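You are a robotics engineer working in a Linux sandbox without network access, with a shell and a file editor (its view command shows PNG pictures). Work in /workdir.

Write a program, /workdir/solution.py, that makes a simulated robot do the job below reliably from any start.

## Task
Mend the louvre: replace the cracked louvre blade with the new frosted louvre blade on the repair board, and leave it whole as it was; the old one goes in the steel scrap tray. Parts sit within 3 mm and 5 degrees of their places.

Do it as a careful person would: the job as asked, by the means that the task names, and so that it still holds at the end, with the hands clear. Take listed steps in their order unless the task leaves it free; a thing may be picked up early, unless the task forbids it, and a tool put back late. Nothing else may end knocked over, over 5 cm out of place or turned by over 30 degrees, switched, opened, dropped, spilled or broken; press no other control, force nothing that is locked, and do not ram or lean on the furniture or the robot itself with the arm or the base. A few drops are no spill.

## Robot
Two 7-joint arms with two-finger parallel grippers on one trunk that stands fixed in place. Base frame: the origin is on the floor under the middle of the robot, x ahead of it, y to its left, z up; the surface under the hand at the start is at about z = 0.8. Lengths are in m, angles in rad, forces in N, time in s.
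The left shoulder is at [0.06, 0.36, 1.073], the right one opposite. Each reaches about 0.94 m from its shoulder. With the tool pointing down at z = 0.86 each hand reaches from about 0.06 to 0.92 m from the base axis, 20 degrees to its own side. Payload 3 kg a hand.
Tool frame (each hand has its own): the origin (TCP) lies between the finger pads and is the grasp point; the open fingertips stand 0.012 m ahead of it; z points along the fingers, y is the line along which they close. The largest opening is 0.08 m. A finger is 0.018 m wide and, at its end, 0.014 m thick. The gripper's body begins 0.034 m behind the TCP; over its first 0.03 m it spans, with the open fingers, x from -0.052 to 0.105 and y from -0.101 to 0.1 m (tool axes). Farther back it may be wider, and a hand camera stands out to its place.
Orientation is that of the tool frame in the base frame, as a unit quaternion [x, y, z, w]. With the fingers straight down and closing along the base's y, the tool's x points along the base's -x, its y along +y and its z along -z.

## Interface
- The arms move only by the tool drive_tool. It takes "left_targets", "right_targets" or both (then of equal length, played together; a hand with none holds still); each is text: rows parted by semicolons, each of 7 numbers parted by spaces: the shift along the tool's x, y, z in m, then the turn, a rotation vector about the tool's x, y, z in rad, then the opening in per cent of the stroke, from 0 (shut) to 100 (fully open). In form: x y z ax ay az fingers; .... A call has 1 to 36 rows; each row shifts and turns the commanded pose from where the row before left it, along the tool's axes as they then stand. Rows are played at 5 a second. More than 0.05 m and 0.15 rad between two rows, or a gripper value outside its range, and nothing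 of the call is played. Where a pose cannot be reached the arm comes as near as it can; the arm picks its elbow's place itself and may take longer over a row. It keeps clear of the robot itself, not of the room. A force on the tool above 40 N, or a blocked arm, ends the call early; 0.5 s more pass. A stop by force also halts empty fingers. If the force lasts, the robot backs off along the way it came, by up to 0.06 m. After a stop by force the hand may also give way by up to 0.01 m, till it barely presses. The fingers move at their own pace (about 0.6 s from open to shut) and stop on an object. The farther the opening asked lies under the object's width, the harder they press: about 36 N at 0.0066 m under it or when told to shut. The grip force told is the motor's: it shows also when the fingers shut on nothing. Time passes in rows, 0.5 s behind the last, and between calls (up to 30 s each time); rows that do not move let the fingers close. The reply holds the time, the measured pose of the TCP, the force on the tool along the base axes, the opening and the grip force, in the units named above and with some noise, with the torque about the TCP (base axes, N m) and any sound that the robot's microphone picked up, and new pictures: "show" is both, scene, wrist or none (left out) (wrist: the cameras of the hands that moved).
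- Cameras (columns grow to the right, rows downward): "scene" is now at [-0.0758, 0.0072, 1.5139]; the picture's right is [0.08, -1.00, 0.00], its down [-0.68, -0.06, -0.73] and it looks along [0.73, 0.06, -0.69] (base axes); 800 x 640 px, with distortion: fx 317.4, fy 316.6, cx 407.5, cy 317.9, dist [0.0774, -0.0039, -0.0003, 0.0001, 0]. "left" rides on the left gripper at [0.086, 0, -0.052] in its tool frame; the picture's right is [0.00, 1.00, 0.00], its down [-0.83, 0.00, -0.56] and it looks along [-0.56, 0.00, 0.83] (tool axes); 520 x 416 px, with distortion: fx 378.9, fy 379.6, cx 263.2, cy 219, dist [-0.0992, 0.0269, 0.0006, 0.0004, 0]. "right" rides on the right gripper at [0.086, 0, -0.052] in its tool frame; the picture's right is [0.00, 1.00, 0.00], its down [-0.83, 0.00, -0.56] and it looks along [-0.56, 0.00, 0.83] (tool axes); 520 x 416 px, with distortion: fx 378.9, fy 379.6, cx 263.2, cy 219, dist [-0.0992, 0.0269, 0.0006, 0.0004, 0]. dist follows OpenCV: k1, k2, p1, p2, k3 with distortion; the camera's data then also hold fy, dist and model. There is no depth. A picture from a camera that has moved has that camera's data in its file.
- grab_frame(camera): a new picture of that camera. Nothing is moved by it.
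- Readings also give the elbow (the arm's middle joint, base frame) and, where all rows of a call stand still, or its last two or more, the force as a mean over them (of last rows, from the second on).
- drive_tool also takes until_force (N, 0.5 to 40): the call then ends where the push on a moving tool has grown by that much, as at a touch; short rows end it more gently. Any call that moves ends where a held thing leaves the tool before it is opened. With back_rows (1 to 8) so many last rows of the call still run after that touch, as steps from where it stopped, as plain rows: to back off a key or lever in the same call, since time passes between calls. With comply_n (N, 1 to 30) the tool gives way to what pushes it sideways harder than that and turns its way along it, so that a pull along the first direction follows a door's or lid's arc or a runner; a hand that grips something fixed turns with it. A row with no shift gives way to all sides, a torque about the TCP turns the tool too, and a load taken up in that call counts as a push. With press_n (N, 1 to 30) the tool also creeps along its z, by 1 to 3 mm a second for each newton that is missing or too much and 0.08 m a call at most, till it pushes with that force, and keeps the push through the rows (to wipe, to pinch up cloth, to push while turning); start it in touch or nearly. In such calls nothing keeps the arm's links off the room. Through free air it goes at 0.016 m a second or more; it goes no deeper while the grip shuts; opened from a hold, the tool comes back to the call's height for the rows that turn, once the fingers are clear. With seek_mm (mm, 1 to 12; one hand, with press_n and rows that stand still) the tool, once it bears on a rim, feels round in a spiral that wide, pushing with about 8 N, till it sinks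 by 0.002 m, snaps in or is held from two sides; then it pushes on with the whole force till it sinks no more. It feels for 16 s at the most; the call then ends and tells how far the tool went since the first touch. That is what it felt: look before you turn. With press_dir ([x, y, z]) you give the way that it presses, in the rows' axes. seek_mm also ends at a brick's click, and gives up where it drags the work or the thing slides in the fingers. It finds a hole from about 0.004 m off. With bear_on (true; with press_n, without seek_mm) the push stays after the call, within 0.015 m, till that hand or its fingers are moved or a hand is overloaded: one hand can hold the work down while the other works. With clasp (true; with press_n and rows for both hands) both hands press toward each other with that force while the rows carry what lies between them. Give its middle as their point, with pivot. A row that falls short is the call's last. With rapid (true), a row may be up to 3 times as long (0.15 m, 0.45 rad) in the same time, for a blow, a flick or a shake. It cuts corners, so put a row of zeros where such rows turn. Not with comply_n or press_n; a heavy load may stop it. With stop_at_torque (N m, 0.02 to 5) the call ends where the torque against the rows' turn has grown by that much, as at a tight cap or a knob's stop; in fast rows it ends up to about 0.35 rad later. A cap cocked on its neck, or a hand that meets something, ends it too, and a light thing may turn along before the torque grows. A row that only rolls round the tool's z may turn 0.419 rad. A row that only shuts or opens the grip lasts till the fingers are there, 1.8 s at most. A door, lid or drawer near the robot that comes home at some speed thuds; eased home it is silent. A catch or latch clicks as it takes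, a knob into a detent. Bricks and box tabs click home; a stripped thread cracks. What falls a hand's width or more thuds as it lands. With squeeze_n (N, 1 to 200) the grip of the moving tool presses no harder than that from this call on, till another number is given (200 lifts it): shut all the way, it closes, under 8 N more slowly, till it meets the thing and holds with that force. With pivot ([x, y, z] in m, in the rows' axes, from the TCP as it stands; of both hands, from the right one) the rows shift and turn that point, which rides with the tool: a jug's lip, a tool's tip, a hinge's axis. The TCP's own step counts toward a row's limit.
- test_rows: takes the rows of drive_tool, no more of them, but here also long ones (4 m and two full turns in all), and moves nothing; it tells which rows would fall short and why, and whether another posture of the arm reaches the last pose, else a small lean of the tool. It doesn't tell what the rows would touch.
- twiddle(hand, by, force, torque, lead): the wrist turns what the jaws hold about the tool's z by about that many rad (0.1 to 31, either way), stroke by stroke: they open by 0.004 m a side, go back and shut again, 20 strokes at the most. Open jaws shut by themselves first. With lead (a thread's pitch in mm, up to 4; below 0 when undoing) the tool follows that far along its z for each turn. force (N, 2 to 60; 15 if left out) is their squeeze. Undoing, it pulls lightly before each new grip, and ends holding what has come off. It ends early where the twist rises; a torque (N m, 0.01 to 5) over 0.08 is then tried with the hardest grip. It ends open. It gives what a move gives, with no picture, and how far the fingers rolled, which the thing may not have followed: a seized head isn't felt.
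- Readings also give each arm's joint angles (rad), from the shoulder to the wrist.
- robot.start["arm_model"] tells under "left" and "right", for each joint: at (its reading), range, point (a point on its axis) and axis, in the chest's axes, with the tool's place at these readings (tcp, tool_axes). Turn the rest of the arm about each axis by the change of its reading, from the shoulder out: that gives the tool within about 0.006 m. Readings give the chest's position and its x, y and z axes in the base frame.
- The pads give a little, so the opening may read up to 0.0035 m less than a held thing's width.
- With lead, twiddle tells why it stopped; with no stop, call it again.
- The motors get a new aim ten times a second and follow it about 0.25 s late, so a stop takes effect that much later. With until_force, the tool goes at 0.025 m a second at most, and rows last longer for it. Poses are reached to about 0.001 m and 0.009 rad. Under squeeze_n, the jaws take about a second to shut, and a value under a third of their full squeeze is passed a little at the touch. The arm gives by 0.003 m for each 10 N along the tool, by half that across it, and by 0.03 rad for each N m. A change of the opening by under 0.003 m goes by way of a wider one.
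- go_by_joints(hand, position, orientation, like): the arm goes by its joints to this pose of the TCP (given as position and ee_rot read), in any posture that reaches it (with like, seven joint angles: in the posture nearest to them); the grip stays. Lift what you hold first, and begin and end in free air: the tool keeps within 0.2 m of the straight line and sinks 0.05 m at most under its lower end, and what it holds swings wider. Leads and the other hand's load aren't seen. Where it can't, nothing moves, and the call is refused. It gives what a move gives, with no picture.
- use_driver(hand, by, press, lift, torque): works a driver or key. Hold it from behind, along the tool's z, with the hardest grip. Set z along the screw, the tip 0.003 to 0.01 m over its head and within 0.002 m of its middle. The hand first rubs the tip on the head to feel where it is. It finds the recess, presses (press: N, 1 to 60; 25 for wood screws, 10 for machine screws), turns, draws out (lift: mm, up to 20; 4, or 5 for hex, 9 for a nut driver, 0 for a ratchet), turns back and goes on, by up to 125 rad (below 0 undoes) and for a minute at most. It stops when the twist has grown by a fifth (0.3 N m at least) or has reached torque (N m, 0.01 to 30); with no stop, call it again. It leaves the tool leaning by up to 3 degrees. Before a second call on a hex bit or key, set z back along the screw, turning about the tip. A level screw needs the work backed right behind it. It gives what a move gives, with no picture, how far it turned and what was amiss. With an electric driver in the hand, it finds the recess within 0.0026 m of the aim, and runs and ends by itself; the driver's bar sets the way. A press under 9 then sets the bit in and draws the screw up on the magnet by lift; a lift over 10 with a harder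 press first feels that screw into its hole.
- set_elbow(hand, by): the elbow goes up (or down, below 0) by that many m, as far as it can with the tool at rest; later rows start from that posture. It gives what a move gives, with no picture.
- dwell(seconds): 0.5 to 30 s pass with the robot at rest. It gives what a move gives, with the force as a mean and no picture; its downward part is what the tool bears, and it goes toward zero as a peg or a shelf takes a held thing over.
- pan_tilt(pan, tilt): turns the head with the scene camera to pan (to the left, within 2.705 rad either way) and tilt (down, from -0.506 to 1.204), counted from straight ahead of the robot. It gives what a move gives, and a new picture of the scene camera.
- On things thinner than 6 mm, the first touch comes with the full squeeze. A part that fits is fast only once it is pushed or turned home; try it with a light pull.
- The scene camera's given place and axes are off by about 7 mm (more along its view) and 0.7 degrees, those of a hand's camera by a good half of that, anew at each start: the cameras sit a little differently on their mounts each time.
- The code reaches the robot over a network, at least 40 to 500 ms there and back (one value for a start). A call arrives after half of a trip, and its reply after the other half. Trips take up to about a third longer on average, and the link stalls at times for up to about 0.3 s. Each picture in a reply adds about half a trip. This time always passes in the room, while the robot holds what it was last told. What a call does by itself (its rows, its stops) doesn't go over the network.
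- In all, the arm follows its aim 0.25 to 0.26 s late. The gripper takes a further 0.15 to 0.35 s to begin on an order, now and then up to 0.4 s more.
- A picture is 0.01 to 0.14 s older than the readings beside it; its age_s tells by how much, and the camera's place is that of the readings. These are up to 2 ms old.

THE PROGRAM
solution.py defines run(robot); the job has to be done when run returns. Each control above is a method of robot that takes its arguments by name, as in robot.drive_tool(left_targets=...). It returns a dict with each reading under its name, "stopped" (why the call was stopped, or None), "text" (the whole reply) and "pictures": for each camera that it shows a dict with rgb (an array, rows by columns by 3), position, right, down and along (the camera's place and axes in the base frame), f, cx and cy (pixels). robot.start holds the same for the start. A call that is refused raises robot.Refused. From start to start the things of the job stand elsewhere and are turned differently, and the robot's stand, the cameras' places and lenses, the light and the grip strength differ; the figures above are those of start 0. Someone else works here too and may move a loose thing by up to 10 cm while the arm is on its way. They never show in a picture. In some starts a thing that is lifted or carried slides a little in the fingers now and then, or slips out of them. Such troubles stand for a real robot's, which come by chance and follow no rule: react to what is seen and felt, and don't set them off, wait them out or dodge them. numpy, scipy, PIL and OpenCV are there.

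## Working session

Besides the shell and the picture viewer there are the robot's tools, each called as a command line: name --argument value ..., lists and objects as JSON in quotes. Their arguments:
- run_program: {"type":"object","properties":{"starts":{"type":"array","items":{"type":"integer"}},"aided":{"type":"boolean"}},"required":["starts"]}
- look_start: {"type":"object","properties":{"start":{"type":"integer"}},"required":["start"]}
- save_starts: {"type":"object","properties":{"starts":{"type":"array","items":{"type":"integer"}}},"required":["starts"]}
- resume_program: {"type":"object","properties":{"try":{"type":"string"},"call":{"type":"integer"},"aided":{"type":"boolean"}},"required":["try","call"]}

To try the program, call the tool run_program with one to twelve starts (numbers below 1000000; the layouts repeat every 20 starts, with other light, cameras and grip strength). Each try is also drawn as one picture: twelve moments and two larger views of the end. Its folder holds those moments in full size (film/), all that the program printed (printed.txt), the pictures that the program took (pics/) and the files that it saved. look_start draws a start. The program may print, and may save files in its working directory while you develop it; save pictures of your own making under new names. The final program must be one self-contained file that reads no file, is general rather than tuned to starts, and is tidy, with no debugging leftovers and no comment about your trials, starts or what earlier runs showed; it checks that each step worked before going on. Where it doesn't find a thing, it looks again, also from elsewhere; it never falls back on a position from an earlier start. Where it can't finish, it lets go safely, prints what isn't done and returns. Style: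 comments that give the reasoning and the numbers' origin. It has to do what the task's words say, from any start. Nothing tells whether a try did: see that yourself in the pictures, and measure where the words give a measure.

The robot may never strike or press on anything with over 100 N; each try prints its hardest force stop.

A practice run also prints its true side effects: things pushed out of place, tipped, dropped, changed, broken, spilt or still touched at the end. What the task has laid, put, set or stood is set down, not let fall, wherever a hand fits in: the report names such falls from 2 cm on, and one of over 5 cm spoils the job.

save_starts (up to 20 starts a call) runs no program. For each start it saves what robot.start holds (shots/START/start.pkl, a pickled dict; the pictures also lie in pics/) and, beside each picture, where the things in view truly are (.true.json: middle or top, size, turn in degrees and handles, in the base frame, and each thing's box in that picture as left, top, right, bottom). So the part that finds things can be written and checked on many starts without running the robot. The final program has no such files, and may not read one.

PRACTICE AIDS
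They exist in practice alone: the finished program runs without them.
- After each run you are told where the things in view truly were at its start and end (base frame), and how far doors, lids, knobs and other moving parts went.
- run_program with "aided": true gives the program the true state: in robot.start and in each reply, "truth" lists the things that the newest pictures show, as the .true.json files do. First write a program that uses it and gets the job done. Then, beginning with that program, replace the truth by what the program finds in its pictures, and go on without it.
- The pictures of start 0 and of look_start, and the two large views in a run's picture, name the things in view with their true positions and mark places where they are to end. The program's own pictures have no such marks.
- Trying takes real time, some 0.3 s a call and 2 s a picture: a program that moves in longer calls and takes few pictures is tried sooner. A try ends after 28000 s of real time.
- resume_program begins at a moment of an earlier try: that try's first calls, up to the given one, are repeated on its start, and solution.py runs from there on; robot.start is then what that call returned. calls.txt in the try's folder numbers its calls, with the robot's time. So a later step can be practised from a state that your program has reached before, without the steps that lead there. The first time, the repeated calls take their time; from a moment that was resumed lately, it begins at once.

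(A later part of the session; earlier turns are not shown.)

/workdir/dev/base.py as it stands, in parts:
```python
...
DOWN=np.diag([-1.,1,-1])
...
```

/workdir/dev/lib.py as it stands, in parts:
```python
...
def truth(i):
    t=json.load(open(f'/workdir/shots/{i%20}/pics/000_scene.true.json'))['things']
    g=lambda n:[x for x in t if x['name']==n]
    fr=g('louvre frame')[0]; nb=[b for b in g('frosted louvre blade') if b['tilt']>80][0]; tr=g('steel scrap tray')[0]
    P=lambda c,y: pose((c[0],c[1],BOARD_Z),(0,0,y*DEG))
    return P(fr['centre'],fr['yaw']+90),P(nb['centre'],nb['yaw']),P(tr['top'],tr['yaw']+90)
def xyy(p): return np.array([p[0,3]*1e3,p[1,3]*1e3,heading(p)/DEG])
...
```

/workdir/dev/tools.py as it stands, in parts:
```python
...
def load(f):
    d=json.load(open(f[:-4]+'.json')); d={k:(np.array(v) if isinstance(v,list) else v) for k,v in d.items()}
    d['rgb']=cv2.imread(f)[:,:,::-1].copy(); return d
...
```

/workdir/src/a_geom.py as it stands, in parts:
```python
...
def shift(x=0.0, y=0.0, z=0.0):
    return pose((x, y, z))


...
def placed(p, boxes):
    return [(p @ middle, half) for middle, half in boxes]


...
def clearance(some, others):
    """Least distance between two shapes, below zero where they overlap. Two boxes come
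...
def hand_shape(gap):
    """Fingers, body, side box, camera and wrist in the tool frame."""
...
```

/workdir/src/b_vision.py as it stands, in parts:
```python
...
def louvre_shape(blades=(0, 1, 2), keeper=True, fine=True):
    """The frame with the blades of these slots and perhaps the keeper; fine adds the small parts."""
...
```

```bash
cd /workdir; cat src/b_vision.py; cat dev/lib.py; cat dev/t4.py
```

```text
# ---------------------------------------------------------------- seeing

class View:
    """One picture and its camera. mount is that camera's error on its mount: a shift and a
    turn in the camera's axes."""

    def __init__(self, camera, picture, mount, in_the_way=()):
        self.camera = camera
        self.mount = mount
        self.in_the_way = list(in_the_way)
        self.rgb = cv2.GaussianBlur(picture["rgb"].astype(np.float32), (0, 0), 0.6)
        self.size = np.array(self.rgb.shape[1::-1])
        axes = np.column_stack([picture["right"], picture["down"], picture["along"]])
        self.told = pose(picture["position"], Rotation.from_matrix(axes).as_matrix())
        self.focal = np.array([picture["f"], picture.get("fy", picture["f"])])
        self.centre = np.array([picture["cx"], picture["cy"]])
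        self.lens = picture.get("dist", np.zeros(5))

    @property
    def pose(self):
        return self.told @ pose(self.mount[:3], self.mount[3:])

    def project(self, points):
        """Pixels of points (OpenCV's lens model); far outside for what the lens can't see."""
        local = apply(inv(self.pose), points)
        depth = np.maximum(local[..., 2], 1e-3)
        x, y = local[..., 0] / depth, local[..., 1] / depth
        k1, k2, p1, p2, k3 = self.lens
        r = x * x + y * y
        radial = 1 + r * (k1 + r * (k2 + r * k3))
        bent = np.stack([x * radial + 2 * p1 * x * y + p2 * (r + 2 * x * x),
                         y * radial + p1 * (r + 2 * y * y) + 2 * p2 * x * y], -1)
        return np.where((r > 3)[..., None], -1000.0, bent * self.focal + self.centre)

    def sees(self, points, others):
        pixels = self.project(points)
        shown = ((pixels > 5) & (pixels < self.size - 6)).all(1)
        shown[shown] = ~hidden(self.pose[:3, 3], points[shown], others + self.in_the_way)
        return shown

    def outline(self, boxes, others, spacing):
        """The edge points of boxes that show here, their pixels and the normals there."""
        points, directions = edge_points(boxes, spacing)
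        shown = self.sees(points, boxes + others)
        points, directions = points[shown], directions[shown]
        pixels = self.project(points)
        along = unit(self.project(points + directions * 0.1 * MM) - pixels + 1e-9)
        return points, pixels, along[:, ::-1] * (-1, 1)

    def sample(self, image, pixels):
        """The image's values at pixels, an array of rows by columns by 2."""
        return cv2.remap(image, pixels.astype(np.float32), None, cv2.INTER_LINEAR)

    def colours(self, points):
        return self.sample(self.rgb, self.project(points)[None])[0]

    def edge_offsets(self, pixels, normals, reach):
        """How far along each normal the picture's nearest clear edge lies, and its contrast
        in grey levels per pixel (0 where there is none within reach)."""
        steps = np.arange(-reach - 1, reach + 1.01, 0.5)
        line = pixels[:, None] + normals[:, None] * steps[:, None]
        sideways = (normals[:, ::-1] * (-1, 1))[:, None]
        # Averaging along the edge keeps grain and texture from counting as edges.
        profile = np.mean([cv2.remap(self.rgb, (line + k * sideways).astype(np.float32), None,
                                     cv2.INTER_CUBIC, borderMode=cv2.BORDER_REPLICATE)
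                           for k in (-2, -1, 0, 1, 2)], 0)
        slope = np.linalg.norm(profile[:, 2:] - profile[:, :-2], axis=2)
        before, here, after, steps = slope[:, :-2], slope[:, 1:-1], slope[:, 2:], steps[2:-2]
        merit = ((here > before) & (here >= after) & (here > 6)) * np.sqrt(here) \
            * np.exp(-0.5 * (steps / (0.6 * reach)) ** 2)
        best = np.arange(len(pixels)), merit.argmax(1)
        a, b, c = before[best], here[best], after[best]
        offsets = steps[best[1]] + 0.25 * (a - c) / np.minimum(a - 2 * b + c, -1e-6)
        return offsets, b * (merit[best] > 0)

    def edge_maps(self, blur):
        """For eight directions, how much each pixel looks like an edge with that normal."""
        dx = cv2.Sobel(self.rgb, cv2.CV_32F, 1, 0) / 4
        dy = cv2.Sobel(self.rgb, cv2.CV_32F, 0, 1) / 4
        slopes = [np.linalg.norm(dx * np.cos(a) + dy * np.sin(a), axis=2).astype(np.float32)
                  for a in np.arange(8) * np.pi / 8]
        maps = []
        for k in range(8):
            excess = np.maximum(slopes[k] - 2 * slopes[(k + 4) % 8], 0)
            maps.append(cv2.GaussianBlur(excess / (excess + 15), (0, 0), blur))
        return np.array(maps)

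    def support(self, boxes, others=()):
        """The share of a shape's outline that has an edge within a pixel of it."""
        points, pixels, normals = self.outline(boxes, list(others), 3 * MM)
        if len(points) < 10:
            return 0.0
        offsets, contrast = self.edge_offsets(pixels, normals, 2)
        return float(np.mean((np.abs(offsets) < 1) & (contrast > 10)))


def redness(rgb):
    """1 for the keeper's red, 0 for anything as dull as wood or the old blade's orange tag."""
    share = rgb[..., 0] / (rgb.sum(-1) + 10)
    return np.clip((share - 0.52) / 0.06, 0, 1) * (rgb[..., 1] < 1.5 * rgb[..., 2] + 12)


def search(view, boxes, guess, reach, swing, others=()):
    """Slide a shape by up to reach (x, y) and turn it by up to swing about the vertical;
    returns the pose in which its outline lies best on the picture's edges. The grid is as fine
    as 2 pixels are there, or coarser, with blurred edges and a second pass, if that is too many."""
    pixel = np.linalg.norm(guess[:3, 3] - view.pose[:3, 3]) / view.focal[0]
    step = max(2 * pixel, np.sqrt(reach[0] * reach[1]) / 25)
    maps = view.edge_maps(0.6 * step / pixel)
    xs, ys = (np.arange(-r, r + step / 2, step) for r in reach)
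    slides = np.stack(np.meshgrid(xs, ys, 0.0), -1).reshape(-1, 3)
    # A turn of step / 0.1 m moves the ends of these parts by about one step.
    angles = np.linspace(-swing, swing, 2 * int(swing * 0.1 / step) + 3)
    best, best_score = guess, -np.inf
    for angle in angles:
        trial = pose(guess[:3, 3], (turned(EZ, angle) @ guess)[:3, :3])
        shape = placed(trial, boxes)
        points, directions = edge_points(shape, 12 * MM)
        shown = ~hidden(view.pose[:3, 3], points, shape + list(others))
        points, directions = points[shown], directions[shown]
        along = view.project(points + directions * MM) - view.project(points)
        bins = np.round(np.arctan2(along[:, 0], -along[:, 1]) * 8 / np.pi).astype(int) % 8
        pixels = np.round(view.project(points + slides[:, None])).astype(int)
        inside = ((pixels >= 0) & (pixels < view.size)).all(-1)
        pixels[~inside] = 0
        scores = (maps[bins, pixels[..., 1], pixels[..., 0]] * inside).mean(1)
        if scores.max() > best_score:
            best, best_score = pose(slides[scores.argmax()]) @ trial, scores.max()
    if step > 2.5 * pixel:
        return search(view, boxes, best, (2 * step, 2 * step), 20 * step, others)
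    return best


class Target:
    """A shape to be fitted: where it is thought to be, and how far (one standard deviation,
    shifts then turns, in its own axes) it may be from there."""

    def __init__(self, boxes, guess, spread):
        self.boxes, self.guess, self.spread = boxes, guess, np.array(spread, float)
        self.pose = guess

    @property
    def shape(self):
        return placed(self.pose, self.boxes)


# What stands on the board is level and at the board's height; only x, y and heading are open.
STANDING = (20 * MM, 20 * MM, 0.2 * MM, 0.001, 0.001, 0.2)
# Neighbouring points of an edge share their error, so each counts as less than its 0.3 pixel.
PIXEL_SPREAD = 1.5


def fit(views, targets, mounts, reaches=(6, 4, 2.5, 1.5, 1.5), others=()):
    """Move the targets, and the cameras on their mounts, until the outlines lie on the edges in
    all views (robust Gauss-Newton, seeking edges ever nearer). mounts gives each camera's error
    as (mean, covariance); returns the same after these views."""
    cameras = sorted({view.camera for view in views})
    blocks = [slice(6 * k, 6 * k + 6) for k in range(len(cameras) + len(targets))]
    of_camera, of_target = dict(zip(cameras, blocks)), blocks[len(cameras):]
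    prior = np.zeros((6 * len(blocks),) * 2)
    for camera, block in of_camera.items():
        prior[block, block] = np.linalg.inv(mounts[camera][1])
    state = np.zeros(len(prior))
    for target, block in zip(targets, of_target):
        prior[block, block] = np.diag(target.spread ** -2.0)
        away = inv(target.guess) @ target.pose
        state[block] = np.r_[away[:3, 3], rotvec(away)]
    information = prior

    def take_state():
        for view in views:
            view.mount = mounts[view.camera][0] + state[of_camera[view.camera]]
        for target, block in zip(targets, of_target):
            target.pose = target.guess @ pose(state[block][:3], state[block][3:])

    take_state()
    for reach in reaches:
        rows, misses, weights = [np.zeros((0, len(state)))], [[]], [[]]
        for view in views:
            for target, block in zip(targets, of_target):
                rest = [b for t in targets if t is not target for b in t.shape] + list(others)
                points, pixels, normals = view.outline(target.shape, rest, 3 * MM)
                if not len(points):
                    continue
                offsets, contrast = view.edge_offsets(pixels, normals, reach)
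                # How many pixels the outline moves along its normal for a shift of the point.
                pull = np.column_stack([((view.project(points + 1e-5 * e) - pixels) * normals).sum(1)
                                        for e in np.eye(3)]) / 1e-5
                row = np.zeros((len(points), len(state)))
                for where, body, sign in ((block, target.pose, 1), (of_camera[view.camera], view.pose, -1)):
                    twist = np.cross(points - body[:3, 3], pull)
                    row[:, where] = sign * np.hstack([pull @ body[:3, :3], twist @ body[:3, :3]])
                rows.append(row)
                misses.append(offsets)
                weights.append(np.minimum(contrast / 25, 1) ** 2 / PIXEL_SPREAD ** 2)
        rows, misses, weights = np.vstack(rows), np.concatenate(misses), np.concatenate(weights)
        step = np.zeros(len(state))
        for _ in range(8):
            trust = weights / (1 + ((misses - rows @ step) / (0.3 * reach)) ** 2)
            information = prior + (rows.T * trust) @ rows
            step = np.linalg.solve(information, (rows.T * trust) @ misses - prior @ state)
        state = state + step
        take_state()
    covariance = np.linalg.inv(information)
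    return {**mounts, **{camera: (mounts[camera][0] + state[block], covariance[block, block])
                         for camera, block in of_camera.items()}}


def mount_prior(offset, angle):
    return np.zeros(6), np.diag([offset ** 2] * 3 + [angle ** 2] * 3)


def louvre_shape(blades=(0, 1, 2), keeper=True, fine=True):
    """The frame with the blades of these slots and perhaps the keeper; fine adds the small parts."""
    shape = FRAME + [b for k in blades for b in placed(SEATS[k], BLADE)]
    if keeper:
        shape = shape + placed(KEEPER_SEAT, KEEPER)
    if fine:
        shape = shape + RAILS + ([] if keeper else SOCKET_MOUTH)
    return shape


def spot_louvre(view):
    """The whole louvre's rough pose. The keeper is the only tall red thing, so the place on the
    board where an upright bar looks reddest is the socket; the edges then give the heading."""
    xs, ys = np.arange(0.15, 0.85, 4 * MM), np.arange(-0.5, 0.5, 3 * MM)
    feet = np.stack(np.meshgrid(xs, ys, BOARD_Z + KEEPER_SEAT[2, 3]), -1).reshape(-1, 1, 3)
    bars = view.project(feet + np.outer(np.linspace(SOCKET_DEPTH, 0.24, 20), EZ))
    red = redness(view.rgb).astype(np.float32)
    scores = np.concatenate([view.sample(red, part).mean(1) for part in np.array_split(bars, 4)])
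    if scores.max() < 0.5:
        return None
    foot = feet[scores > 0.95 * scores.max(), 0].mean(0)
    shape = placed(inv(KEEPER_SEAT), louvre_shape(fine=False))
    return search(view, shape, pose(foot), (0.03, 0.02), 50 * DEG) @ inv(KEEPER_SEAT)
import sys,json,glob,pickle,time
import numpy as np, cv2
np.set_printoptions(suppress=True,precision=2,linewidth=200)
exec(''.join(open(f).read() for f in sorted(glob.glob('/workdir/src/[a-y]_*.py'))))
def loadpic(f):
    d=json.load(open(f[:-4]+'.json')); d={k:(np.array(v) if isinstance(v,list) else v) for k,v in d.items()}
    d['rgb']=cv2.imread(f)[:,:,::-1].copy(); return d
def truth(i):
    t=json.load(open(f'/workdir/shots/{i%20}/pics/000_scene.true.json'))['things']
    g=lambda n:[x for x in t if x['name']==n]
    fr=g('louvre frame')[0]; nb=[b for b in g('frosted louvre blade') if b['tilt']>80][0]; tr=g('steel scrap tray')[0]
    P=lambda c,y: pose((c[0],c[1],BOARD_Z),(0,0,y*DEG))
    return P(fr['centre'],fr['yaw']+90),P(nb['centre'],nb['yaw']),P(tr['top'],tr['yaw']+90)
def xyy(p): return np.array([p[0,3]*1e3,p[1,3]*1e3,heading(p)/DEG])
def overlay(v,shapes,s=2):
    im=cv2.resize((255*(np.clip(v.rgb[:,:,::-1],0,255)/255.)**0.8).astype(np.uint8),None,fx=s,fy=s,interpolation=cv2.INTER_CUBIC)
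    cols=[(255,0,255),(0,255,0),(255,255,0),(0,255,255)]
    for k,sh in enumerate(shapes):
        for x,y in v.outline(sh,[b for o in shapes if o is not sh for b in o],0.0015)[1]: im[int((y+.5)*s),int((x+.5)*s)]=cols[k%4]
    return im
from lib import *
for i in [int(a) for a in sys.argv[1:]] or range(20):
    v=View('scene',loadpic(f'../shots/{i}/pics/000_scene.png'),np.zeros(6)); fr,rk,tr=truth(i)
    t0=time.time(); p=spot_louvre(v); t1=time.time()
    lou=placed(p,louvre_shape(fine=False))
    rs=RACK+RACK_BLOCK+placed(RACK_SEAT,BLADE)
    r=search(v,rs,pose(p[:3,3]+[0,.2,0]),(0.12,0.10),15*DEG,lou); t=search(v,TRAY,pose(p[:3,3]+[0,-.25,0]),(0.15,0.12),20*DEG,lou)
    print(i,xyy(p)-xyy(fr),xyy(r)-xyy(rk),xyy(t)-xyy(tr),'sup %.2f %.2f %.2f'%(v.support(lou),v.support(placed(r,rs),lou),v.support(placed(t,TRAY),lou)),'%.1f %.1f'%(t1-t0,time.time()-t1))
```

```bash
cd /workdir; cat dev/base.py; cat dev/e3.py; cat dev/e4.py; cat dev/kin.py
```

```text
import numpy as np, cv2, time, json, pickle
from scipy.spatial.transform import Rotation as Rot
np.set_printoptions(suppress=True,linewidth=200)
def unit(v):
    v=np.asarray(v,float); return v/np.linalg.norm(v)
def Rz(a): return Rot.from_rotvec([0,0,a]).as_matrix()
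def Ry(a): return Rot.from_rotvec([0,a,0]).as_matrix()
def Rx(a): return Rot.from_rotvec([a,0,0]).as_matrix()
def axes(z,y):
    z=np.array(z,float);y=np.array(y,float); return np.array([np.cross(y,z),y,z]).T
DOWN=np.diag([-1.,1,-1])
CAM_P=np.array([0.086,0,-0.052]); CAM_R=np.array([[0,1,0],[-0.8273,0,-0.5618],[-0.5618,0,0.8273]]).T
class Arm:
    def __init__(s,robot,name):
        s.r=robot; s.n=name; s.take(robot.start); s.open=min(100,robot.start[name+'_finger_gap']/0.0008); s.cp,s.cR=s.p,s.R
    def take(s,rep):
        s.rep=rep; s.p=np.array(rep[s.n+'_position']); s.R=Rot.from_quat(rep[s.n+'_ee_rot']).as_matrix()
        s.F=np.array(rep[s.n+'_contact_force']); s.T=np.array(rep[s.n+'_ft_torque']); s.gap=rep[s.n+'_finger_gap']; s.q=rep[s.n+'_joint angles']; s.gf=rep[s.n+'_gripper_force']
    def rows(s,way,step=0.04,turn=0.13):
        p,R=s.cp,s.cR; out=[]
        for (p1,R1) in way:
            rv=Rot.from_matrix(R.T@R1).as_rotvec()
            n=int(max(1,np.ceil(np.linalg.norm(p1-p)/step),np.ceil(np.linalg.norm(rv)/turn)))
            d=(p1-p)/n
            for i in range(n):
                out.append(list(R.T@d)+list(rv/n)+[s.open]); R=R@Rot.from_rotvec(rv/n).as_matrix()
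            p=p1
        return out
    def play(s,rows,**k):
        for i in range(0,len(rows),36):
            txt='; '.join(' '.join('%.6f'%x for x in r) for r in rows[i:i+36])
            rep=s.r.drive_tool(**{s.n+'_targets':txt},**k); s.take(rep)
            for r in rows[i:i+36]: s.cp=s.cp+s.cR@r[:3]; s.cR=s.cR@Rot.from_rotvec(r[3:6]).as_matrix()
            if rep['stopped']: s.cp,s.cR=s.p,s.R; break
        return rep
    def say(s,tag,p,R):
        print(s.n,tag,'err',np.round((s.p-p)*1e3,1),np.round(Rot.from_matrix(s.R@R.T).as_rotvec()*1e3,1),'F',s.F,'T',s.T,'gap',s.gap,s.gf,'q',s.q,s.rep['stopped'],'t',s.rep['clock'], [l for l in s.rep['text'].split('\n') if 'sound' in l or 'hear' in l])
    def move(s,p,R=None,step=0.04,turn=0.13,still=0,tag='move',**k):
        R=s.cR if R is None else R; p=np.array(p,float)
        rep=s.play(s.rows([(p,R)],step,turn)+[[0]*6+[s.open]]*still,**k)
        s.say(tag,p,R)
        return rep
    def exact(s,p,R,n=2,**k):
        s.move(p,R,still=2,**k)
        for i in range(n):
            s.play(s.rows([(s.cp+p-s.p,R@s.R.T@s.cR)])+[[0]*6+[s.open]]*2); s.say('fix',p,R)
    def grip(s,o,**k):
        s.open=o; rep=s.play([[0]*6+[o]]*4,**k); s.say('grip',s.cp,s.cR); return rep
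    def snap(s): return s.r.grab_frame(camera=s.n)
def cam_pose(c,t,down):
    a=unit(np.array(t)-c); d=unit(np.array(down)-a*(a@np.array(down))); r=np.cross(d,a)
    R=np.array([r,d,a]).T@CAM_R.T
    return np.array(c)-R@CAM_P,R
def thing(rep,name):
    return [t for t in rep['truth'] if t['name']==name]
def run(robot):
    C=np.array([.57549,.14043,0]); F=Rz(np.radians(-7.46))
    W=lambda *p: C+F@np.array(p)
    L=Arm(robot,'left'); R=Arm(robot,'right')
    R.move([0.4,-0.3,1.2])
    L.open=50
    L.exact(W(-.0417,-.062,1.10),F@DOWN); L.snap()
    L.move(W(-.0417,-.062,1.056)+L.cp-L.p,step=0.01); L.snap()
    print(L.grip(0)['text']); L.snap()
    for i in range(3): L.move(L.cp+[0,0,.008],step=0.004,still=2)
    L.snap()
    L.move(L.cp+F@[-.04,0,0.02],step=0.01)
    L.move([0.45,0.45,1.15],step=0.02,still=3); L.snap()
    a=np.radians(35); o=F@[-np.cos(a),0,np.sin(a)]; n=F@[np.sin(a),0,np.cos(a)]; B=W(0,0,.93)
    def G(d): a=np.radians(35-d); return F@axes([np.cos(a),0,-np.sin(a)],[-np.sin(a),0,-np.cos(a)])
    R.open=25
    R.exact(B+0.08*o,G(9)); R.snap()
    off=R.cp-R.p
    R.move(B+0.055*o+off,step=0.01,still=3); R.snap()
    rep=R.move(B+0.032*o+off,step=0.002,until_force=3); print(rep['text']); print('reached o',(R.p-B)@o,(R.p-B)@n); R.snap()
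    robot.grab_frame(camera='scene')
    R.move(R.cp+0.002*o,still=3); print('reached o',(R.p-B)@o,(R.p-B)@n)
    R.grip(0,squeeze_n=10); R.snap(); R.grip(0)
    p0=R.cp.copy(); Q=R.cR@G(9).T
    for i in range(1,4): R.move(p0+0.006*i*o,Q@G(9-3*i),step=0.002,still=3)
    R.grip(0,squeeze_n=200); R.snap()
    for i in range(1,5): R.move(p0+(0.018+0.018*i)*o,step=0.004,still=3)
    R.snap(); print(robot.grab_frame(camera='scene')['truth'][:7])
def run(robot):
    C=np.array([.57549,.14043,0]); F=Rz(np.radians(-7.46))
    W=lambda *p: C+F@np.array(p)
    L=Arm(robot,'left'); R=Arm(robot,'right'); R.open=0; L.open=0
    R.move(R.cp+F@[-0.04,0,0.02],step=0.01)
    T=np.array([.533,-.09,.813]); TF=Rz(np.radians(-1))
    def G(th): a=np.radians(th); return TF@axes([0,np.cos(a),-np.sin(a)],[0,np.sin(a),np.cos(a)])
    R.move([0.40,-0.12,1.05],G(75),step=0.03,turn=0.12)
    edge=T+TF@[0,0.049,0.0015]
    p=edge-0.077*G(55)[:,2]
    R.move(p+[0,0,0.07],G(55),step=0.02,still=2); R.snap()
    R.move(p+[0,0,0.006],G(55),step=0.015,still=3)
    R.move(p+[0,0,-0.006],G(55),step=0.002,until_force=3); print('touch',R.p-p)
    g=0.03; way=[]
    R.open=g/0.0008
    rows=[]
    for k,(b,th) in enumerate([(50,55),(44,56),(38,58),(32,60),(26,62),(20,65)]):
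        e=edge+TF@[0,-0.08*np.cos(np.radians(b)),0.08*np.sin(np.radians(b))]
        Q=G(th); gg=min(g,0.005+0.008*(k+1)); R.open=gg/0.0008
        R.move(e-0.0*Q[:,2]+gg/2*Q[:,1]-0.002*Q[:,1],Q,step=0.005,still=2)
        if k%2: print([t for t in robot.grab_frame(camera='right')['truth'] if 'crack' in t['name']])
    R.move(R.cp-0.02*R.cR[:,2],step=0.004,still=2)
    R.move(R.cp+[0,0,0.12]); print([t for t in R.snap()['truth'] if 'crack' in t['name']])
    R.open=100
    R.move([0.33,-0.05,1.15],DOWN)
    def look(A,c,t,down=(1,0,1)):
        p,Q=cam_pose(W(*c),W(*t),F@np.array(down)); print(F.T@(p-C))
        A.move(p,Q,still=3); A.snap()
    a=np.radians(35); o=np.array([-np.cos(a),0,np.sin(a)]); n=np.array([np.sin(a),0,np.cos(a)]); B=np.array([0,0,.93])
    look(R,B+0.22*o,B)
    look(R,B+0.17*o+[0,-0.05,0],B+[0,-0.07,0])
    look(R,B+0.17*o+[0,0.05,0],B+[0,0.07,0])
    look(R,(-0.17,-0.03,0.97),(0,0.07,0.93))
    look(R,(-0.22,0.0,1.05),(0,0.0,0.93))
    look(R,(-0.15,-0.06,1.05),(-0.04,-0.06,0.85))
    look(R,(-0.15,-0.06,1.15),(-0.0,-0.06,1.05))
import numpy as np, pickle, json
from scipy.spatial.transform import Rotation as Rot
np.set_printoptions(suppress=True,precision=2,linewidth=160)
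def Rz(a): return Rot.from_rotvec([0,0,a]).as_matrix()
def Ry(a): return Rot.from_rotvec([0,a,0]).as_matrix()
def Rx(a): return Rot.from_rotvec([a,0,0]).as_matrix()
class Kin:
    def __init__(s,start,n):
        m=start['arm_model'][n]; s.at=np.array(m['at']); s.lim=np.array(m['range']); s.pt=np.array(m['point'])+start['chest position']; s.ax=np.array(m['axis']); s.ax/=np.linalg.norm(s.ax,axis=1)[:,None]
        s.tcp=np.array(m['tcp'])+start['chest position']; s.R=np.array(m['tool_axes']).T
    def fk(s,q):
        R=np.eye(3); t=np.zeros(3); P=[];A=[]
        Qs=Rot.from_rotvec(s.ax*(q-s.at)[:,None]).as_matrix()
        for i in range(7):
            P.append(R@s.pt[i]+t); A.append(R@s.ax[i]); t=t+R@(s.pt[i]-Qs[i]@s.pt[i]); R=R@Qs[i]
        p=R@s.tcp+t; P=np.array(P); A=np.array(A)
        return p,R@s.R,np.r_[np.cross(A,p-P).T,A.T],P
    def ik(s,p,R,q):
        q=np.array(q,float); mid=s.lim.mean(1); half=(s.lim[:,1]-s.lim[:,0])/2
        for it in range(80):
            a,B,J,P=s.fk(q); e=np.r_[p-a,Rot.from_matrix(R@B.T).as_rotvec()]
            Ji=J.T@np.linalg.inv(J@J.T+1e-3*np.eye(6)); z=(q-mid)/half
            dq=Ji@e+(np.eye(7)-Ji@J)@(-0.5*z**3)*(it<65); dq*=min(1,0.4/np.abs(dq).max()); q=np.clip(q+dq,s.lim[:,0],s.lim[:,1])
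        return q,np.linalg.norm(e),np.min(np.minimum(q-s.lim[:,0],s.lim[:,1]-q)),P
def layout(i):
    t=json.load(open(f'/workdir/shots/{i}/pics/000_scene.true.json'))['things']
    g=lambda n:[x for x in t if x['name']==n]
    fr=g('louvre frame')[0]; nb=[b for b in g('frosted louvre blade') if b['tilt']>80][0]; tr=g('steel scrap tray')[0]
    return np.array(fr['centre'])*[1,1,0],np.radians(fr['yaw']+90),np.array(nb['centre']),np.radians(nb['yaw']),np.array(tr['top']),np.radians(tr['yaw']+90)
def axes(z,y):
    z=np.array(z,float);y=np.array(y,float); return np.array([np.cross(y,z),y,z]).T
if __name__=='__main__':
    st=pickle.load(open('/workdir/shots/0/start.pkl','rb'))
    c,s_=np.cos(np.radians(35)),np.sin(np.radians(35))
    for n in('left','right'):
        K=Kin(st,n)
        for sg in(1,-1):
            print(n,'camera','left' if sg>0 else 'right')
            for i in(0,1,4,6,10,11,13,14,15,17,18):
                C,yaw,*_=layout(i); F=Rz(yaw); R=F@axes([c,0,-s_],[sg*s_,0,sg*c]); o=F@[-c,0,s_]
                best=None
                for q7 in(-2.5,-0.8,1):
                  for q1 in(-1,0,1):
                    q0=K.at.copy(); q0[6]=q7; q0[0]=q1;q0[2]=-q1
                    r=K.ik(C+[0,0,.93]+0.12*o,R,q0)
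                    if r[1]<2e-3 and(best is None or r[2]>best[2]): best=r
                if best is None: print(i,'none'); continue
                r2=K.ik(C+[0,0,.93]+0.03*o,R,best[0])
                print(i,best[0],round(best[2],2),'elbow',best[3][3],'wrist',best[3][4],'|',r2[0],round(r2[2],2))
```

```bash
cd /workdir; ls start0/pics; cat dev/mont.py; python3 - <<'E'
import json
t=json.load(open('shots/0/pics/000_scene.true.json'))
for x in t['things']: print(x)
E
cat runs/005_start0/printed.txt | cut -c1-260 | head -70
```

```text
000_left.json
000_left.png
000_right.json
000_right.png
000_scene.json
000_scene.png
import cv2,sys,numpy as np
# mont.py out cols scale files...
out,cols,sc=sys.argv[1],int(sys.argv[2]),float(sys.argv[3]); fs=sys.argv[4:]
ims=[]
for f in fs:
    im=cv2.imread(f); im=cv2.resize(im,(int(520*sc),int(416*sc)),interpolation=cv2.INTER_CUBIC if sc*520>=im.shape[1] else cv2.INTER_AREA)
    cv2.putText(im,'/'.join(f.split('/')[-3:]).replace('pics/','')[-40:],(4,14),0,0.45,(0,255,255),1); ims.append(im)
while len(ims)%cols: ims.append(ims[0]*0)
cv2.imwrite(out,np.vstack([np.hstack(ims[i:i+cols]) for i in range(0,len(ims),cols)]))
{'name': 'louvre frame', 'centre': [0.575, 0.14, 0.933], 'size': [0.224, 0.12, 0.249], 'yaw': -97.0, 'tilt': 0, 'foot_top_z': [0.809, 1.058], 'box': [332, 260, 419, 357]}
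{'name': 'frosted louvre blade', 'centre': [0.575, 0.14, 0.874], 'size': [0.18, 0.08, 0.005], 'yaw': -97.0, 'tilt': 35, 'foot_top_z': [0.849, 0.899], 'box': [343, 314, 408, 329]}
{'name': 'frosted louvre blade', 'centre': [0.541, 0.33, 0.857], 'size': [0.18, 0.08, 0.005], 'yaw': -1.0, 'tilt': 90, 'foot_top_z': [0.817, 0.897], 'box': [295, 299, 322, 363]}
{'name': 'frosted louvre blade', 'centre': [0.575, 0.14, 0.986], 'size': [0.18, 0.08, 0.005], 'yaw': -97.0, 'tilt': 35, 'foot_top_z': [0.961, 1.011], 'box': [338, 285, 408, 297]}
{'name': 'red keeper bar', 'centre': [0.546, 0.081, 0.956], 'size': [0.016, 0.05, 0.241], 'yaw': -97.0, 'tilt': 0, 'foot_top_z': [0.835, 1.076], 'box': [390, 273, 401, 343]}
{'name': 'cracked louvre blade', 'centre': [0.575, 0.14, 0.93], 'size': [0.18, 0.08, 0.005], 'yaw': -97.0, 'tilt': 35, 'foot_top_z': [0.905, 0.955], 'box': [340, 300, 408, 313]}
{'name': 'steel scrap tray', 'top': [0.533, -0.09, 0.813], 'size': [0.109, 0.219], 'yaw': -91.0}
{'name': 'top square of the stack', 'centre': [0.775, 0.365, 0.973], 'size': [0.109, 0.109, 0.005], 'yaw': -89.0, 'tilt': 1, 'foot_top_z': [0.97, 0.976], 'box': [291, 240, 335, 262]}
{'name': 'stacked glass square', 'centre': [0.777, 0.365, 0.968], 'size': [0.109, 0.109, 0.005], 'yaw': -90.0, 'tilt': 1, 'foot_top_z': [0.965, 0.971], 'box': [292, 242, 336, 263]}
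{'name': 'stacked glass square', 'centre': [0.774, 0.367, 0.963], 'size': [0.109, 0.109, 0.005], 'yaw': -90.0, 'tilt': 1, 'foot_top_z': [0.96, 0.966], 'box': [291, 243, 335, 265]}
{'name': 'stacked glass square', 'centre': [0.774, 0.366, 0.958], 'size': [0.109, 0.109, 0.005], 'yaw': -90.0, 'tilt': 1, 'foot_top_z': [0.955, 0.961], 'box': [292, 244, 336, 266]}
{'name': 'stacked glass square', 'centre': [0.774, 0.364, 0.953], 'size': [0.109, 0.109, 0.005], 'yaw': -89.0, 'tilt': 1, 'foot_top_z': [0.95, 0.956], 'box': [292, 245, 336, 267]}
{'name': 'stacked glass square', 'centre': [0.774, 0.365, 0.948], 'size': [0.109, 0.109, 0.005], 'yaw': -89.0, 'tilt': 1, 'foot_top_z': [0.945, 0.951], 'box': [293, 247, 336, 269]}
{'name': 'stacked glass square', 'centre': [0.774, 0.365, 0.943], 'size': [0.109, 0.109, 0.005], 'yaw': -89.0, 'tilt': 1, 'foot_top_z': [0.94, 0.946], 'box': [293, 249, 336, 270]}
{'name': 'stacked glass square', 'centre': [0.772, 0.365, 0.938], 'size': [0.109, 0.109, 0.005], 'yaw': -89.0, 'tilt': 1, 'foot_top_z': [0.935, 0.941], 'box': [293, 250, 337, 272]}
{'name': 'stacked glass square', 'centre': [0.773, 0.365, 0.933], 'size': [0.109, 0.109, 0.005], 'yaw': -89.0, 'tilt': 1, 'foot_top_z': [0.93, 0.937], 'box': [294, 252, 337, 273]}
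right move err [ 2.7 -0.1 -0.2] [0. 0. 0.] F [ 1.5 -0.2  0.6] T [-0.02  0.03  0.  ] gap 0.0801 0.1 q [0.202, -0.668, -0.021, 2.363, -0.014, 1.449, 0.188] None t 2.9 []
left move err [-0.6 -0.4 -0.4] [2.1 1.9 2.1] F [ 0.2 -0.1  0.1] T [-0.01  0.01  0.  ] gap 0.0401 0.0 q [0.229, -0.042, 0.304, 2.04, 0.014, 1.143, 0.396] None t 5.7 []
left fix err [0.4 0.  0.6] [2.1 1.9 2.1] F [ 0.  -0.1  0.3] T [0.   0.01 0.01] gap 0.0401 0.0 q [0.227, -0.04, 0.302, 2.037, 0.012, 1.145, 0.396] None t 7.0 []
left fix err [ 0.3 -0.1  0.1] [-4.3 -3.7 -3.9] F [-0.1 -0.8  0.4] T [-0.02 -0.03  0.  ] gap 0.0401 0.1 q [0.227, -0.044, 0.302, 2.044, 0.016, 1.133, 0.387] None t 8.4 []
left move err [-0.5 -0.4  0.4] [0.  0.  0.4] F [ 0.2  0.2 -0.4] T [ 0.01  0.02 -0.01] gap 0.0401 0.0 q [0.229, -0.007, 0.304, 2.119, 0.003, 1.025, 0.396] None t 10.6 []
left grip err [-0.4 -0.3  0.7] [0.  0.  0.4] F [0.5 0.4 0.8] T [ 0.    0.02 -0.03] gap 0.0158 35.7 q [0.229, -0.009, 0.304, 2.119, 0.003, 1.025, 0.396] None t 13.2 []
clock: 13.2
left_position: [0.5256, 0.0845, 1.0564]
left_ee_rot: [0.067, 0.998, -0.002, 0.002]
left_contact_force: [0.5, 0.4, 0.8]
left_mean force: [0.16, 0.0, 0.13]
left_ft_torque: [0.0, 0.02, -0.03]
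left_finger_gap: 0.0158
left_gripper_force: 35.7
left_joint angles: [0.229, -0.009, 0.304, 2.119, 0.003, 1.025, 0.396]
left_elbow: [0.1297, 0.3204, 1.3926]
right_position: [0.4025, -0.3003, 1.1998]
right_ee_rot: [0.0, 1.0, 0.0, 0.0]
right_contact_force: [-0.2, -0.2, 0.5]
right_mean force: [-0.14, -0.12, -0.17]
right_ft_torque: [-0.04, -0.01, 0.02]
right_finger_gap: 0.0801
right_gripper_force: 0.1
right_joint angles: [0.202, -0.67, -0.021, 2.363, -0.014, 1.449, 0.187]
right_elbow: [-0.0713, -0.3919, 1.3717]
left joints allow a turn about the tool's z of: [4.014, -1.571]
chest position: [0.0, -0.0, 1.0732]
chest axes: [[1.0, 0.0, 0.0], [0.0, 1.0, 0.0], [0.0, 0.0, 1.0]]
head pan, tilt: [0.08, 0.756]
left move err [ 0.  -0.1  0.3] [0.  0.  0.4] F [-0.7  0.4 -0.3] T [-0.05  0.   -0.03] gap 0.0158 35.6 q [0.229, -0.016, 0.304, 2.107, 0.007, 1.044, 0.393] None t 15.3 []
left move err [-0.2 -0.1  0.8] [0.  0.  0.4] F [ 0.5  0.3 -0.9] T [-0.01  0.03  0.02] gap 0.0156 36.3 q [0.229, -0.024, 0.302, 2.094, 0.01, 1.065, 0.391] None t 17.1 []
left move err [-0.2  0.2  0.1] [0.  0.  0.4] F [-0.2  0.  -0.2] T [ 0.02  0.01 -0.01] gap 0.0156 35.7 q [0.229, -0.031, 0.302, 2.082, 0.012, 1.082, 0.391] None t 18.9 []
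left move err [0.5 0.2 0.9] [0.  0.  0.4] F [-0.8  0.9 -1.1] T [-0.01  0.02  0.  ] gap 0.0152 35.8 q [0.243, -0.161, 0.307, 2.169, 0.056, 1.121, 0.387] None t 21.0 []
left move err [-0.4  1.1 -1.1] [0.  0.  0.4] F [ 0.   0.5 -1. ] T [0.03 0.01 0.02] gap 0.0156 35.9 q [-0.023, -0.511, -0.176, 2.37, -0.086, 1.272, -0.286] None t 26.2 []
right move err [-1.5  0.6  0.3] [ 1.8 -2.9 -3.8] F [-0.2 -0.2 -0.6] T [-0.02  0.    0.  ] gap 0.0196 0.1 q [0.494, 0.513, 0.621, 1.915, -1.686, 1.192, 0.654] None t 31.3 []
right fix err [ 0.6 -0.4  0.3] [ 2.9 -2.2  5.2] F [ 0.6 -0.2  0. ] T [ 0.   -0.02  0.01] gap 0.0196 0.0 q [0.489, 0.511, 0.62, 1.918, -1.695, 1.18, 0.653] None t 32.7 []
right fix err [ 0.9 -0.  -0.7] [-5.2  3.5 -0. ] F [ 0.2  0.2 -0.5] T [ 0.02 -0.01 -0.03] gap 0.0196 0.0 q [0.49, 0.517, 0.62, 1.911, -1.684, 1.187, 0.644] None t 34.1 []
right move err [-1.  -0.3  0.2] [-0.6 -1.6  1.4] F [ 0.1  0.2 -1.2] T [0.01 0.01 0.01] gap 0.0196 0.0 q [0.485, 0.557, 0.595, 1.881, -1.719, 1.168, 0.648] None t 36.5 []
right move err [-2.9 -0.1  2.5] [-0.6 -1.6  1.4] F [0.1 0.3 0.1] T [ 0.01  0.01 -0.01] gap 0.0196 0.0 q [0.483, 0.592, 0.572, 1.85, -1.749, 1.15, 0.651] stopped in row 12 (right hand): the force on the tool changed by as much as was asked; the commanded pose n
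clock: 40.0
left_position: [0.4497, 0.451, 1.1494]
left_ee_rot: [0.067, 0.998, -0.002, 0.002]
left_contact_force: [0.7, 0.1, -0.4]
left_ft_torque: [-0.03, 0.0, -0.03]
left_finger_gap: 0.0156
left_gripper_force: 35.5
left_joint angles: [-0.023, -0.511, -0.176, 2.37, -0.086, 1.274, -0.286]
left_elbow: [-0.028, 0.3709, 1.3887]
right_position: [0.5466, 0.1436, 0.9509]
right_ee_rot: [-0.561, 0.637, -0.399, 0.347]
right_contact_force: [0.1, 0.3, 0.1]
right_ft_torque: [0.01, 0.01, -0.01]
right_finger_gap: 0.0196
right_gripper_force: 0.0
right_joint angles: [0.483, 0.592, 0.572, 1.85, -1.749, 1.15, 0.651]
right_elbow: [0.2452, -0.2108, 1.2966]
right joints allow a turn about the tool's z of: [1.396, -4.189]
chest position: [0.0, -0.0, 1.0732]
chest axes: [[1.0, 0.0, 0.0], [0.0, 1.0, 0.0], [0.0, 0.0, 1.0]]
head pan, tilt: [0.08, 0.756]
stopped in row 12 (right hand): the force on the tool changed by as much as was asked; the commanded pose now lies on the row's line, as far along as the tool got
reached o 0.035789882412352675 0.000453843448346005
right move err [ 0.9  0.9 -0.2] [0. 0. 0.] F [ 0.3  0.1 -0.4] T [-0.03  0.01  0.02] gap 0.0196 0.0 q [0.483, 0.592, 0.574, 1.85, -1.745, 1.152, 0.648] None t 42.4 []
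reached o 0.0369916433437926 0.0007110585149111716
right grip err [ 0.5  1.  -0.4] [ 0.6  5.1 -3.1] F [-0.6  0.   0.3] T [-0.02  0.08 -0.03] gap 0.0067 6.1 q [0.483, 0.59, 0.574, 1.85, -1.742, 1.15, 0.646] None t 45.0 []
right grip err [ 0.5  1.  -0.4] [ 1.   3.1 -1.2] F [-0.1  0.  -0.6] T [ 0.03  0.1  -0.02] gap 0.0067 6.6 q [0.483, 0.59, 0.574, 1.85, -1.742, 1.15, 0.646] None t 47.0 []
right move err [ 0.8  0.5 -0.9] [ 3.9  4.  -0.6] F [-0.8  0.1 -3.4] T [ 0.08  0.17 -0.03] gap 0.0058 11.2 q [0.463, 0.574, 0.593, 1.855, -1.691, 1.117, 0.614] None t 49.2 []
right move err [ 0.2  1.3 -1.6] [ 0.9  0.7 -1.7] F [-0.9 -0.3 -2. ] T [ 0.03  0.12 -0.01] gap 0.0053 8.3 q [0.447, 0.564, 0.611, 1.854, -1.635, 1.096, 0.574] None t 51.3 []
right move err [ 0.8  0.9 -0.6] [-1.3 -0.8 -4.1] F [ 0.4 -0.5 -1.5] T [ 0.05  0.03 -0.02] gap 0.0049 7.5 q [0.426, 0.548, 0.63, 1.855, -1.578, 1.07, 0.532] None t 53.3 []
right grip err [ 1.   0.9 -1. ] [-1.3 -0.8 -4.1] F [-0.6  0.1 -1.2] T [ 0.08  0.01 -0.01] gap 0.0046 36.0 q [0.426, 0.55, 0.63, 1.855, -1.578, 1.07, 0.534] None t 54.9 []
```

View /workdir/start0/pics/000_scene.png

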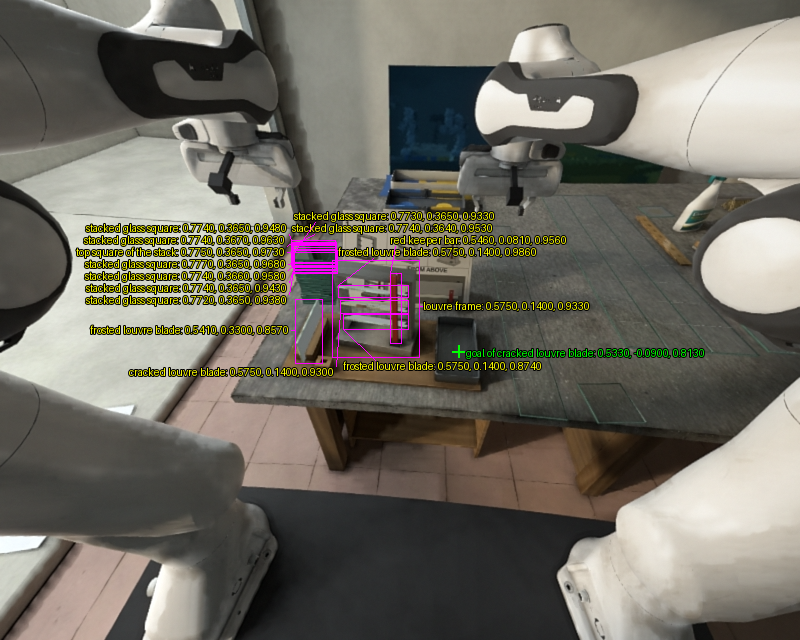

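View /workdir/runs/005_start0/film.png

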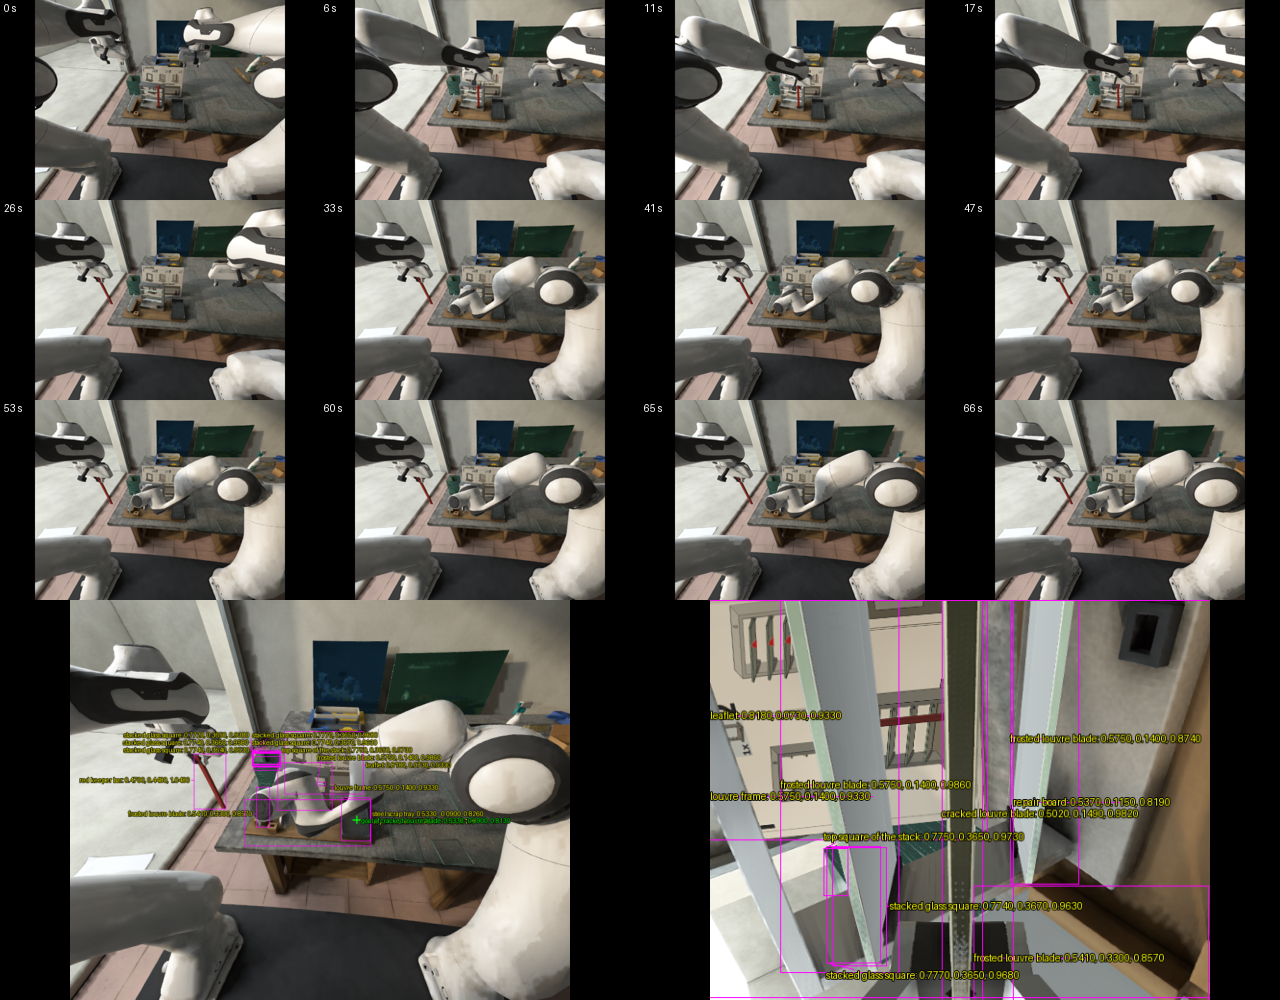

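```bash
cd /workdir/dev; cat > t5.py <<'E'
from lib import *
for i in range(20):
    fr,rk,tr=truth(i)
    lou=placed(fr,louvre_shape((0,2),False,False))
    out=[]
    for d in (0,-.01,-.02,-.03,-.04,-.05,-.06,-.07,-.08):
        g=rk@shift(d,0,0.084)@DOWN
        out.append(min(clearance(placed(shift(z=h)@g,hand_shape(0.025)),lou) for h in (0,0.03,0.06,0.12))*1e3)
    rel=inv(rk)@fr
    print(i,xyy(fr),'frame in rack',xyy(rel),np.round(out), 'tray in frame',xyy(inv(fr)@tr))
E
python3 t5.py
```

```text
0 [575. 140.  -7.] frame in rack [  37.31 -189.38   -6.  ] [-6.  1. 11. 21. 31. 41. 51. 61. 69.] tray in frame [ -13.66 -233.4     6.  ]
1 [476. -50.  18.] frame in rack [  21.21 -194.86   16.  ] [-11.  -9.  -6.  -6.  -3.   3.  13.  20.  28.] tray in frame [ -80.3  -211.54  -16.  ]
2 [422.  75.   3.] frame in rack [  -6.82 -154.9    -1.  ] [-20. -21. -20. -20. -21. -11.  -1.   5.  11.] tray in frame [  14.14 -265.1     1.  ]
3 [391. -26.   6.] frame in rack [   6. -219.    6.] [11. 12. 13. 14. 15. 17. 22. 29. 38.] tray in frame [ -26.98 -199.27   -6.  ]
4 [381. -36. -18.] frame in rack [  23.35 -178.02  -15.  ] [-10.  -2.   7.  17.  26.  36.  46.  52.  60.] tray in frame [  43.09 -239.4    15.  ]
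5 [426.   4.  -5.] frame in rack [   3.83 -166.97   -3.  ] [-21. -21. -20. -17.  -8.   2.  12.  21.  29.] tray in frame [   9.1  -253.17    3.  ]
6 [515. -56. -21.] frame in rack [   7.44 -204.16  -22.  ] [ 6.  6. 10. 19. 29. 38. 47. 56. 66.] tray in frame [  70.87 -204.16   22.  ]
7 [515.  58. -10.] frame in rack [ -34.73 -187.63   -9.  ] [-14. -15. -17. -19. -19. -10.  -8.  -6.   3.] tray in frame [  70.99 -224.08    9.  ]
8 [535.  -1.   5.] frame in rack [  12.67 -195.59    9.  ] [-10.  -9.  -8.  -7.  -4.   6.  11.  17.  26.] tray in frame [ -49.32 -219.54   -9.  ]
9 [437. -24. -17.] frame in rack [ -17.77 -178.73  -15.  ] [-21. -21. -18. -17. -10.  -2.   6.  16.  25.] tray in frame [  78.4  -229.09   15.  ]
10 [339.  -6.  -9.] frame in rack [ -26.37 -182.19  -11.  ] [-20. -19. -21. -18. -14. -13.  -5.   3.  13.] tray in frame [  73.62 -228.29   11.  ]
11 [584.  21.  -2.] frame in rack [   2.3  -176.27    2.  ] [-19. -20. -20. -15. -15.  -6.   4.  14.  24.] tray in frame [ -10.51 -243.52   -2.  ]
12 [500.  39. -13.] frame in rack [  -2. -168.  -13.] [-21. -21. -18. -10.  -2.   7.  17.  26.  33.] tray in frame [  59.61 -244.87   13.  ]
13 [ 381. -118.  -15.] frame in rack [  -8.52 -201.88  -16.  ] [-5. -5. -1.  4.  5. 13. 23. 32. 42.] tray in frame [  68.01 -207.47   16.  ]
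14 [490.  32.  25.] frame in rack [   0.33 -191.13   23.  ] [-14. -19. -16. -13. -11.  -7.  -5.  -2.   2.] tray in frame [ -92.25 -209.66  -23.  ]
15 [350.  97.  12.] frame in rack [ -20.25 -193.82   14.  ] [-10. -17. -15. -13. -11.  -9.  -7.  -6.  -4.] tray in frame [ -36.23 -223.35  -14.  ]
16 [528. -44. -11.] frame in rack [  40.1  -211.69   -4.  ] [ 8. 18. 21. 28. 36. 45. 54. 64. 73.] tray in frame [ -28.21 -211.26    4.  ]
17 [568. 191. -17.] frame in rack [ -24.42 -164.5   -14.  ] [-21. -20. -21. -20. -20. -12.  -4.   5.  14.] tray in frame [  87.57 -241.97   14.  ]
18 [363. -17. -16.] frame in rack [   3.35 -165.4   -19.  ] [-21. -16.  -8.  -1.   8.  17.  26.  34.  41.] tray in frame [  81.55 -240.85   19.  ]
19 [559.  50.   6.] frame in rack [  10. -182.    6.] [-19. -21. -21. -11.  -7.  -4.   6.  16.  26.] tray in frame [ -34.82 -235.65   -6.  ]
```

```bash
cd /workdir; ls runs/004_start0/pics runs/006_start0/pics | head -80; python3 dev/mont.py v/m.png 3 0.9 $(ls runs/004_start0/pics/*.png | head -12)
```

```text
runs/004_start0/pics:
000_left.json
000_left.png
000_right.json
000_right.png
000_scene.json
000_scene.png
005_right.json
005_right.png
008_right.json
008_right.png
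009_scene.json
009_scene.png
012_right.json
012_right.png
014_left.json
014_left.png
015_scene.json
015_scene.png
020_left.json
020_left.png
023_left.json
023_left.png
027_left.json
027_left.png
031_left.json
031_left.png
034_left.json
034_left.png
038_left.json
038_left.png
043_right.json
043_right.png
047_right.json
047_right.png
051_right.json
051_right.png
055_right.json
055_right.png
058_right.json
058_right.png

runs/006_start0/pics:
051_scene.json
051_scene.png
056_right.json
056_right.png
062_right.json
062_right.png
066_right.json
066_right.png
070_right.json
070_right.png
073_right.json
073_right.png
077_right.json
077_right.png
079_right.json
079_right.png
082_right.json
082_right.png
085_right.json
085_right.png
087_right.json
087_right.png
089_right.json
089_right.png
092_right.json
092_right.png
```

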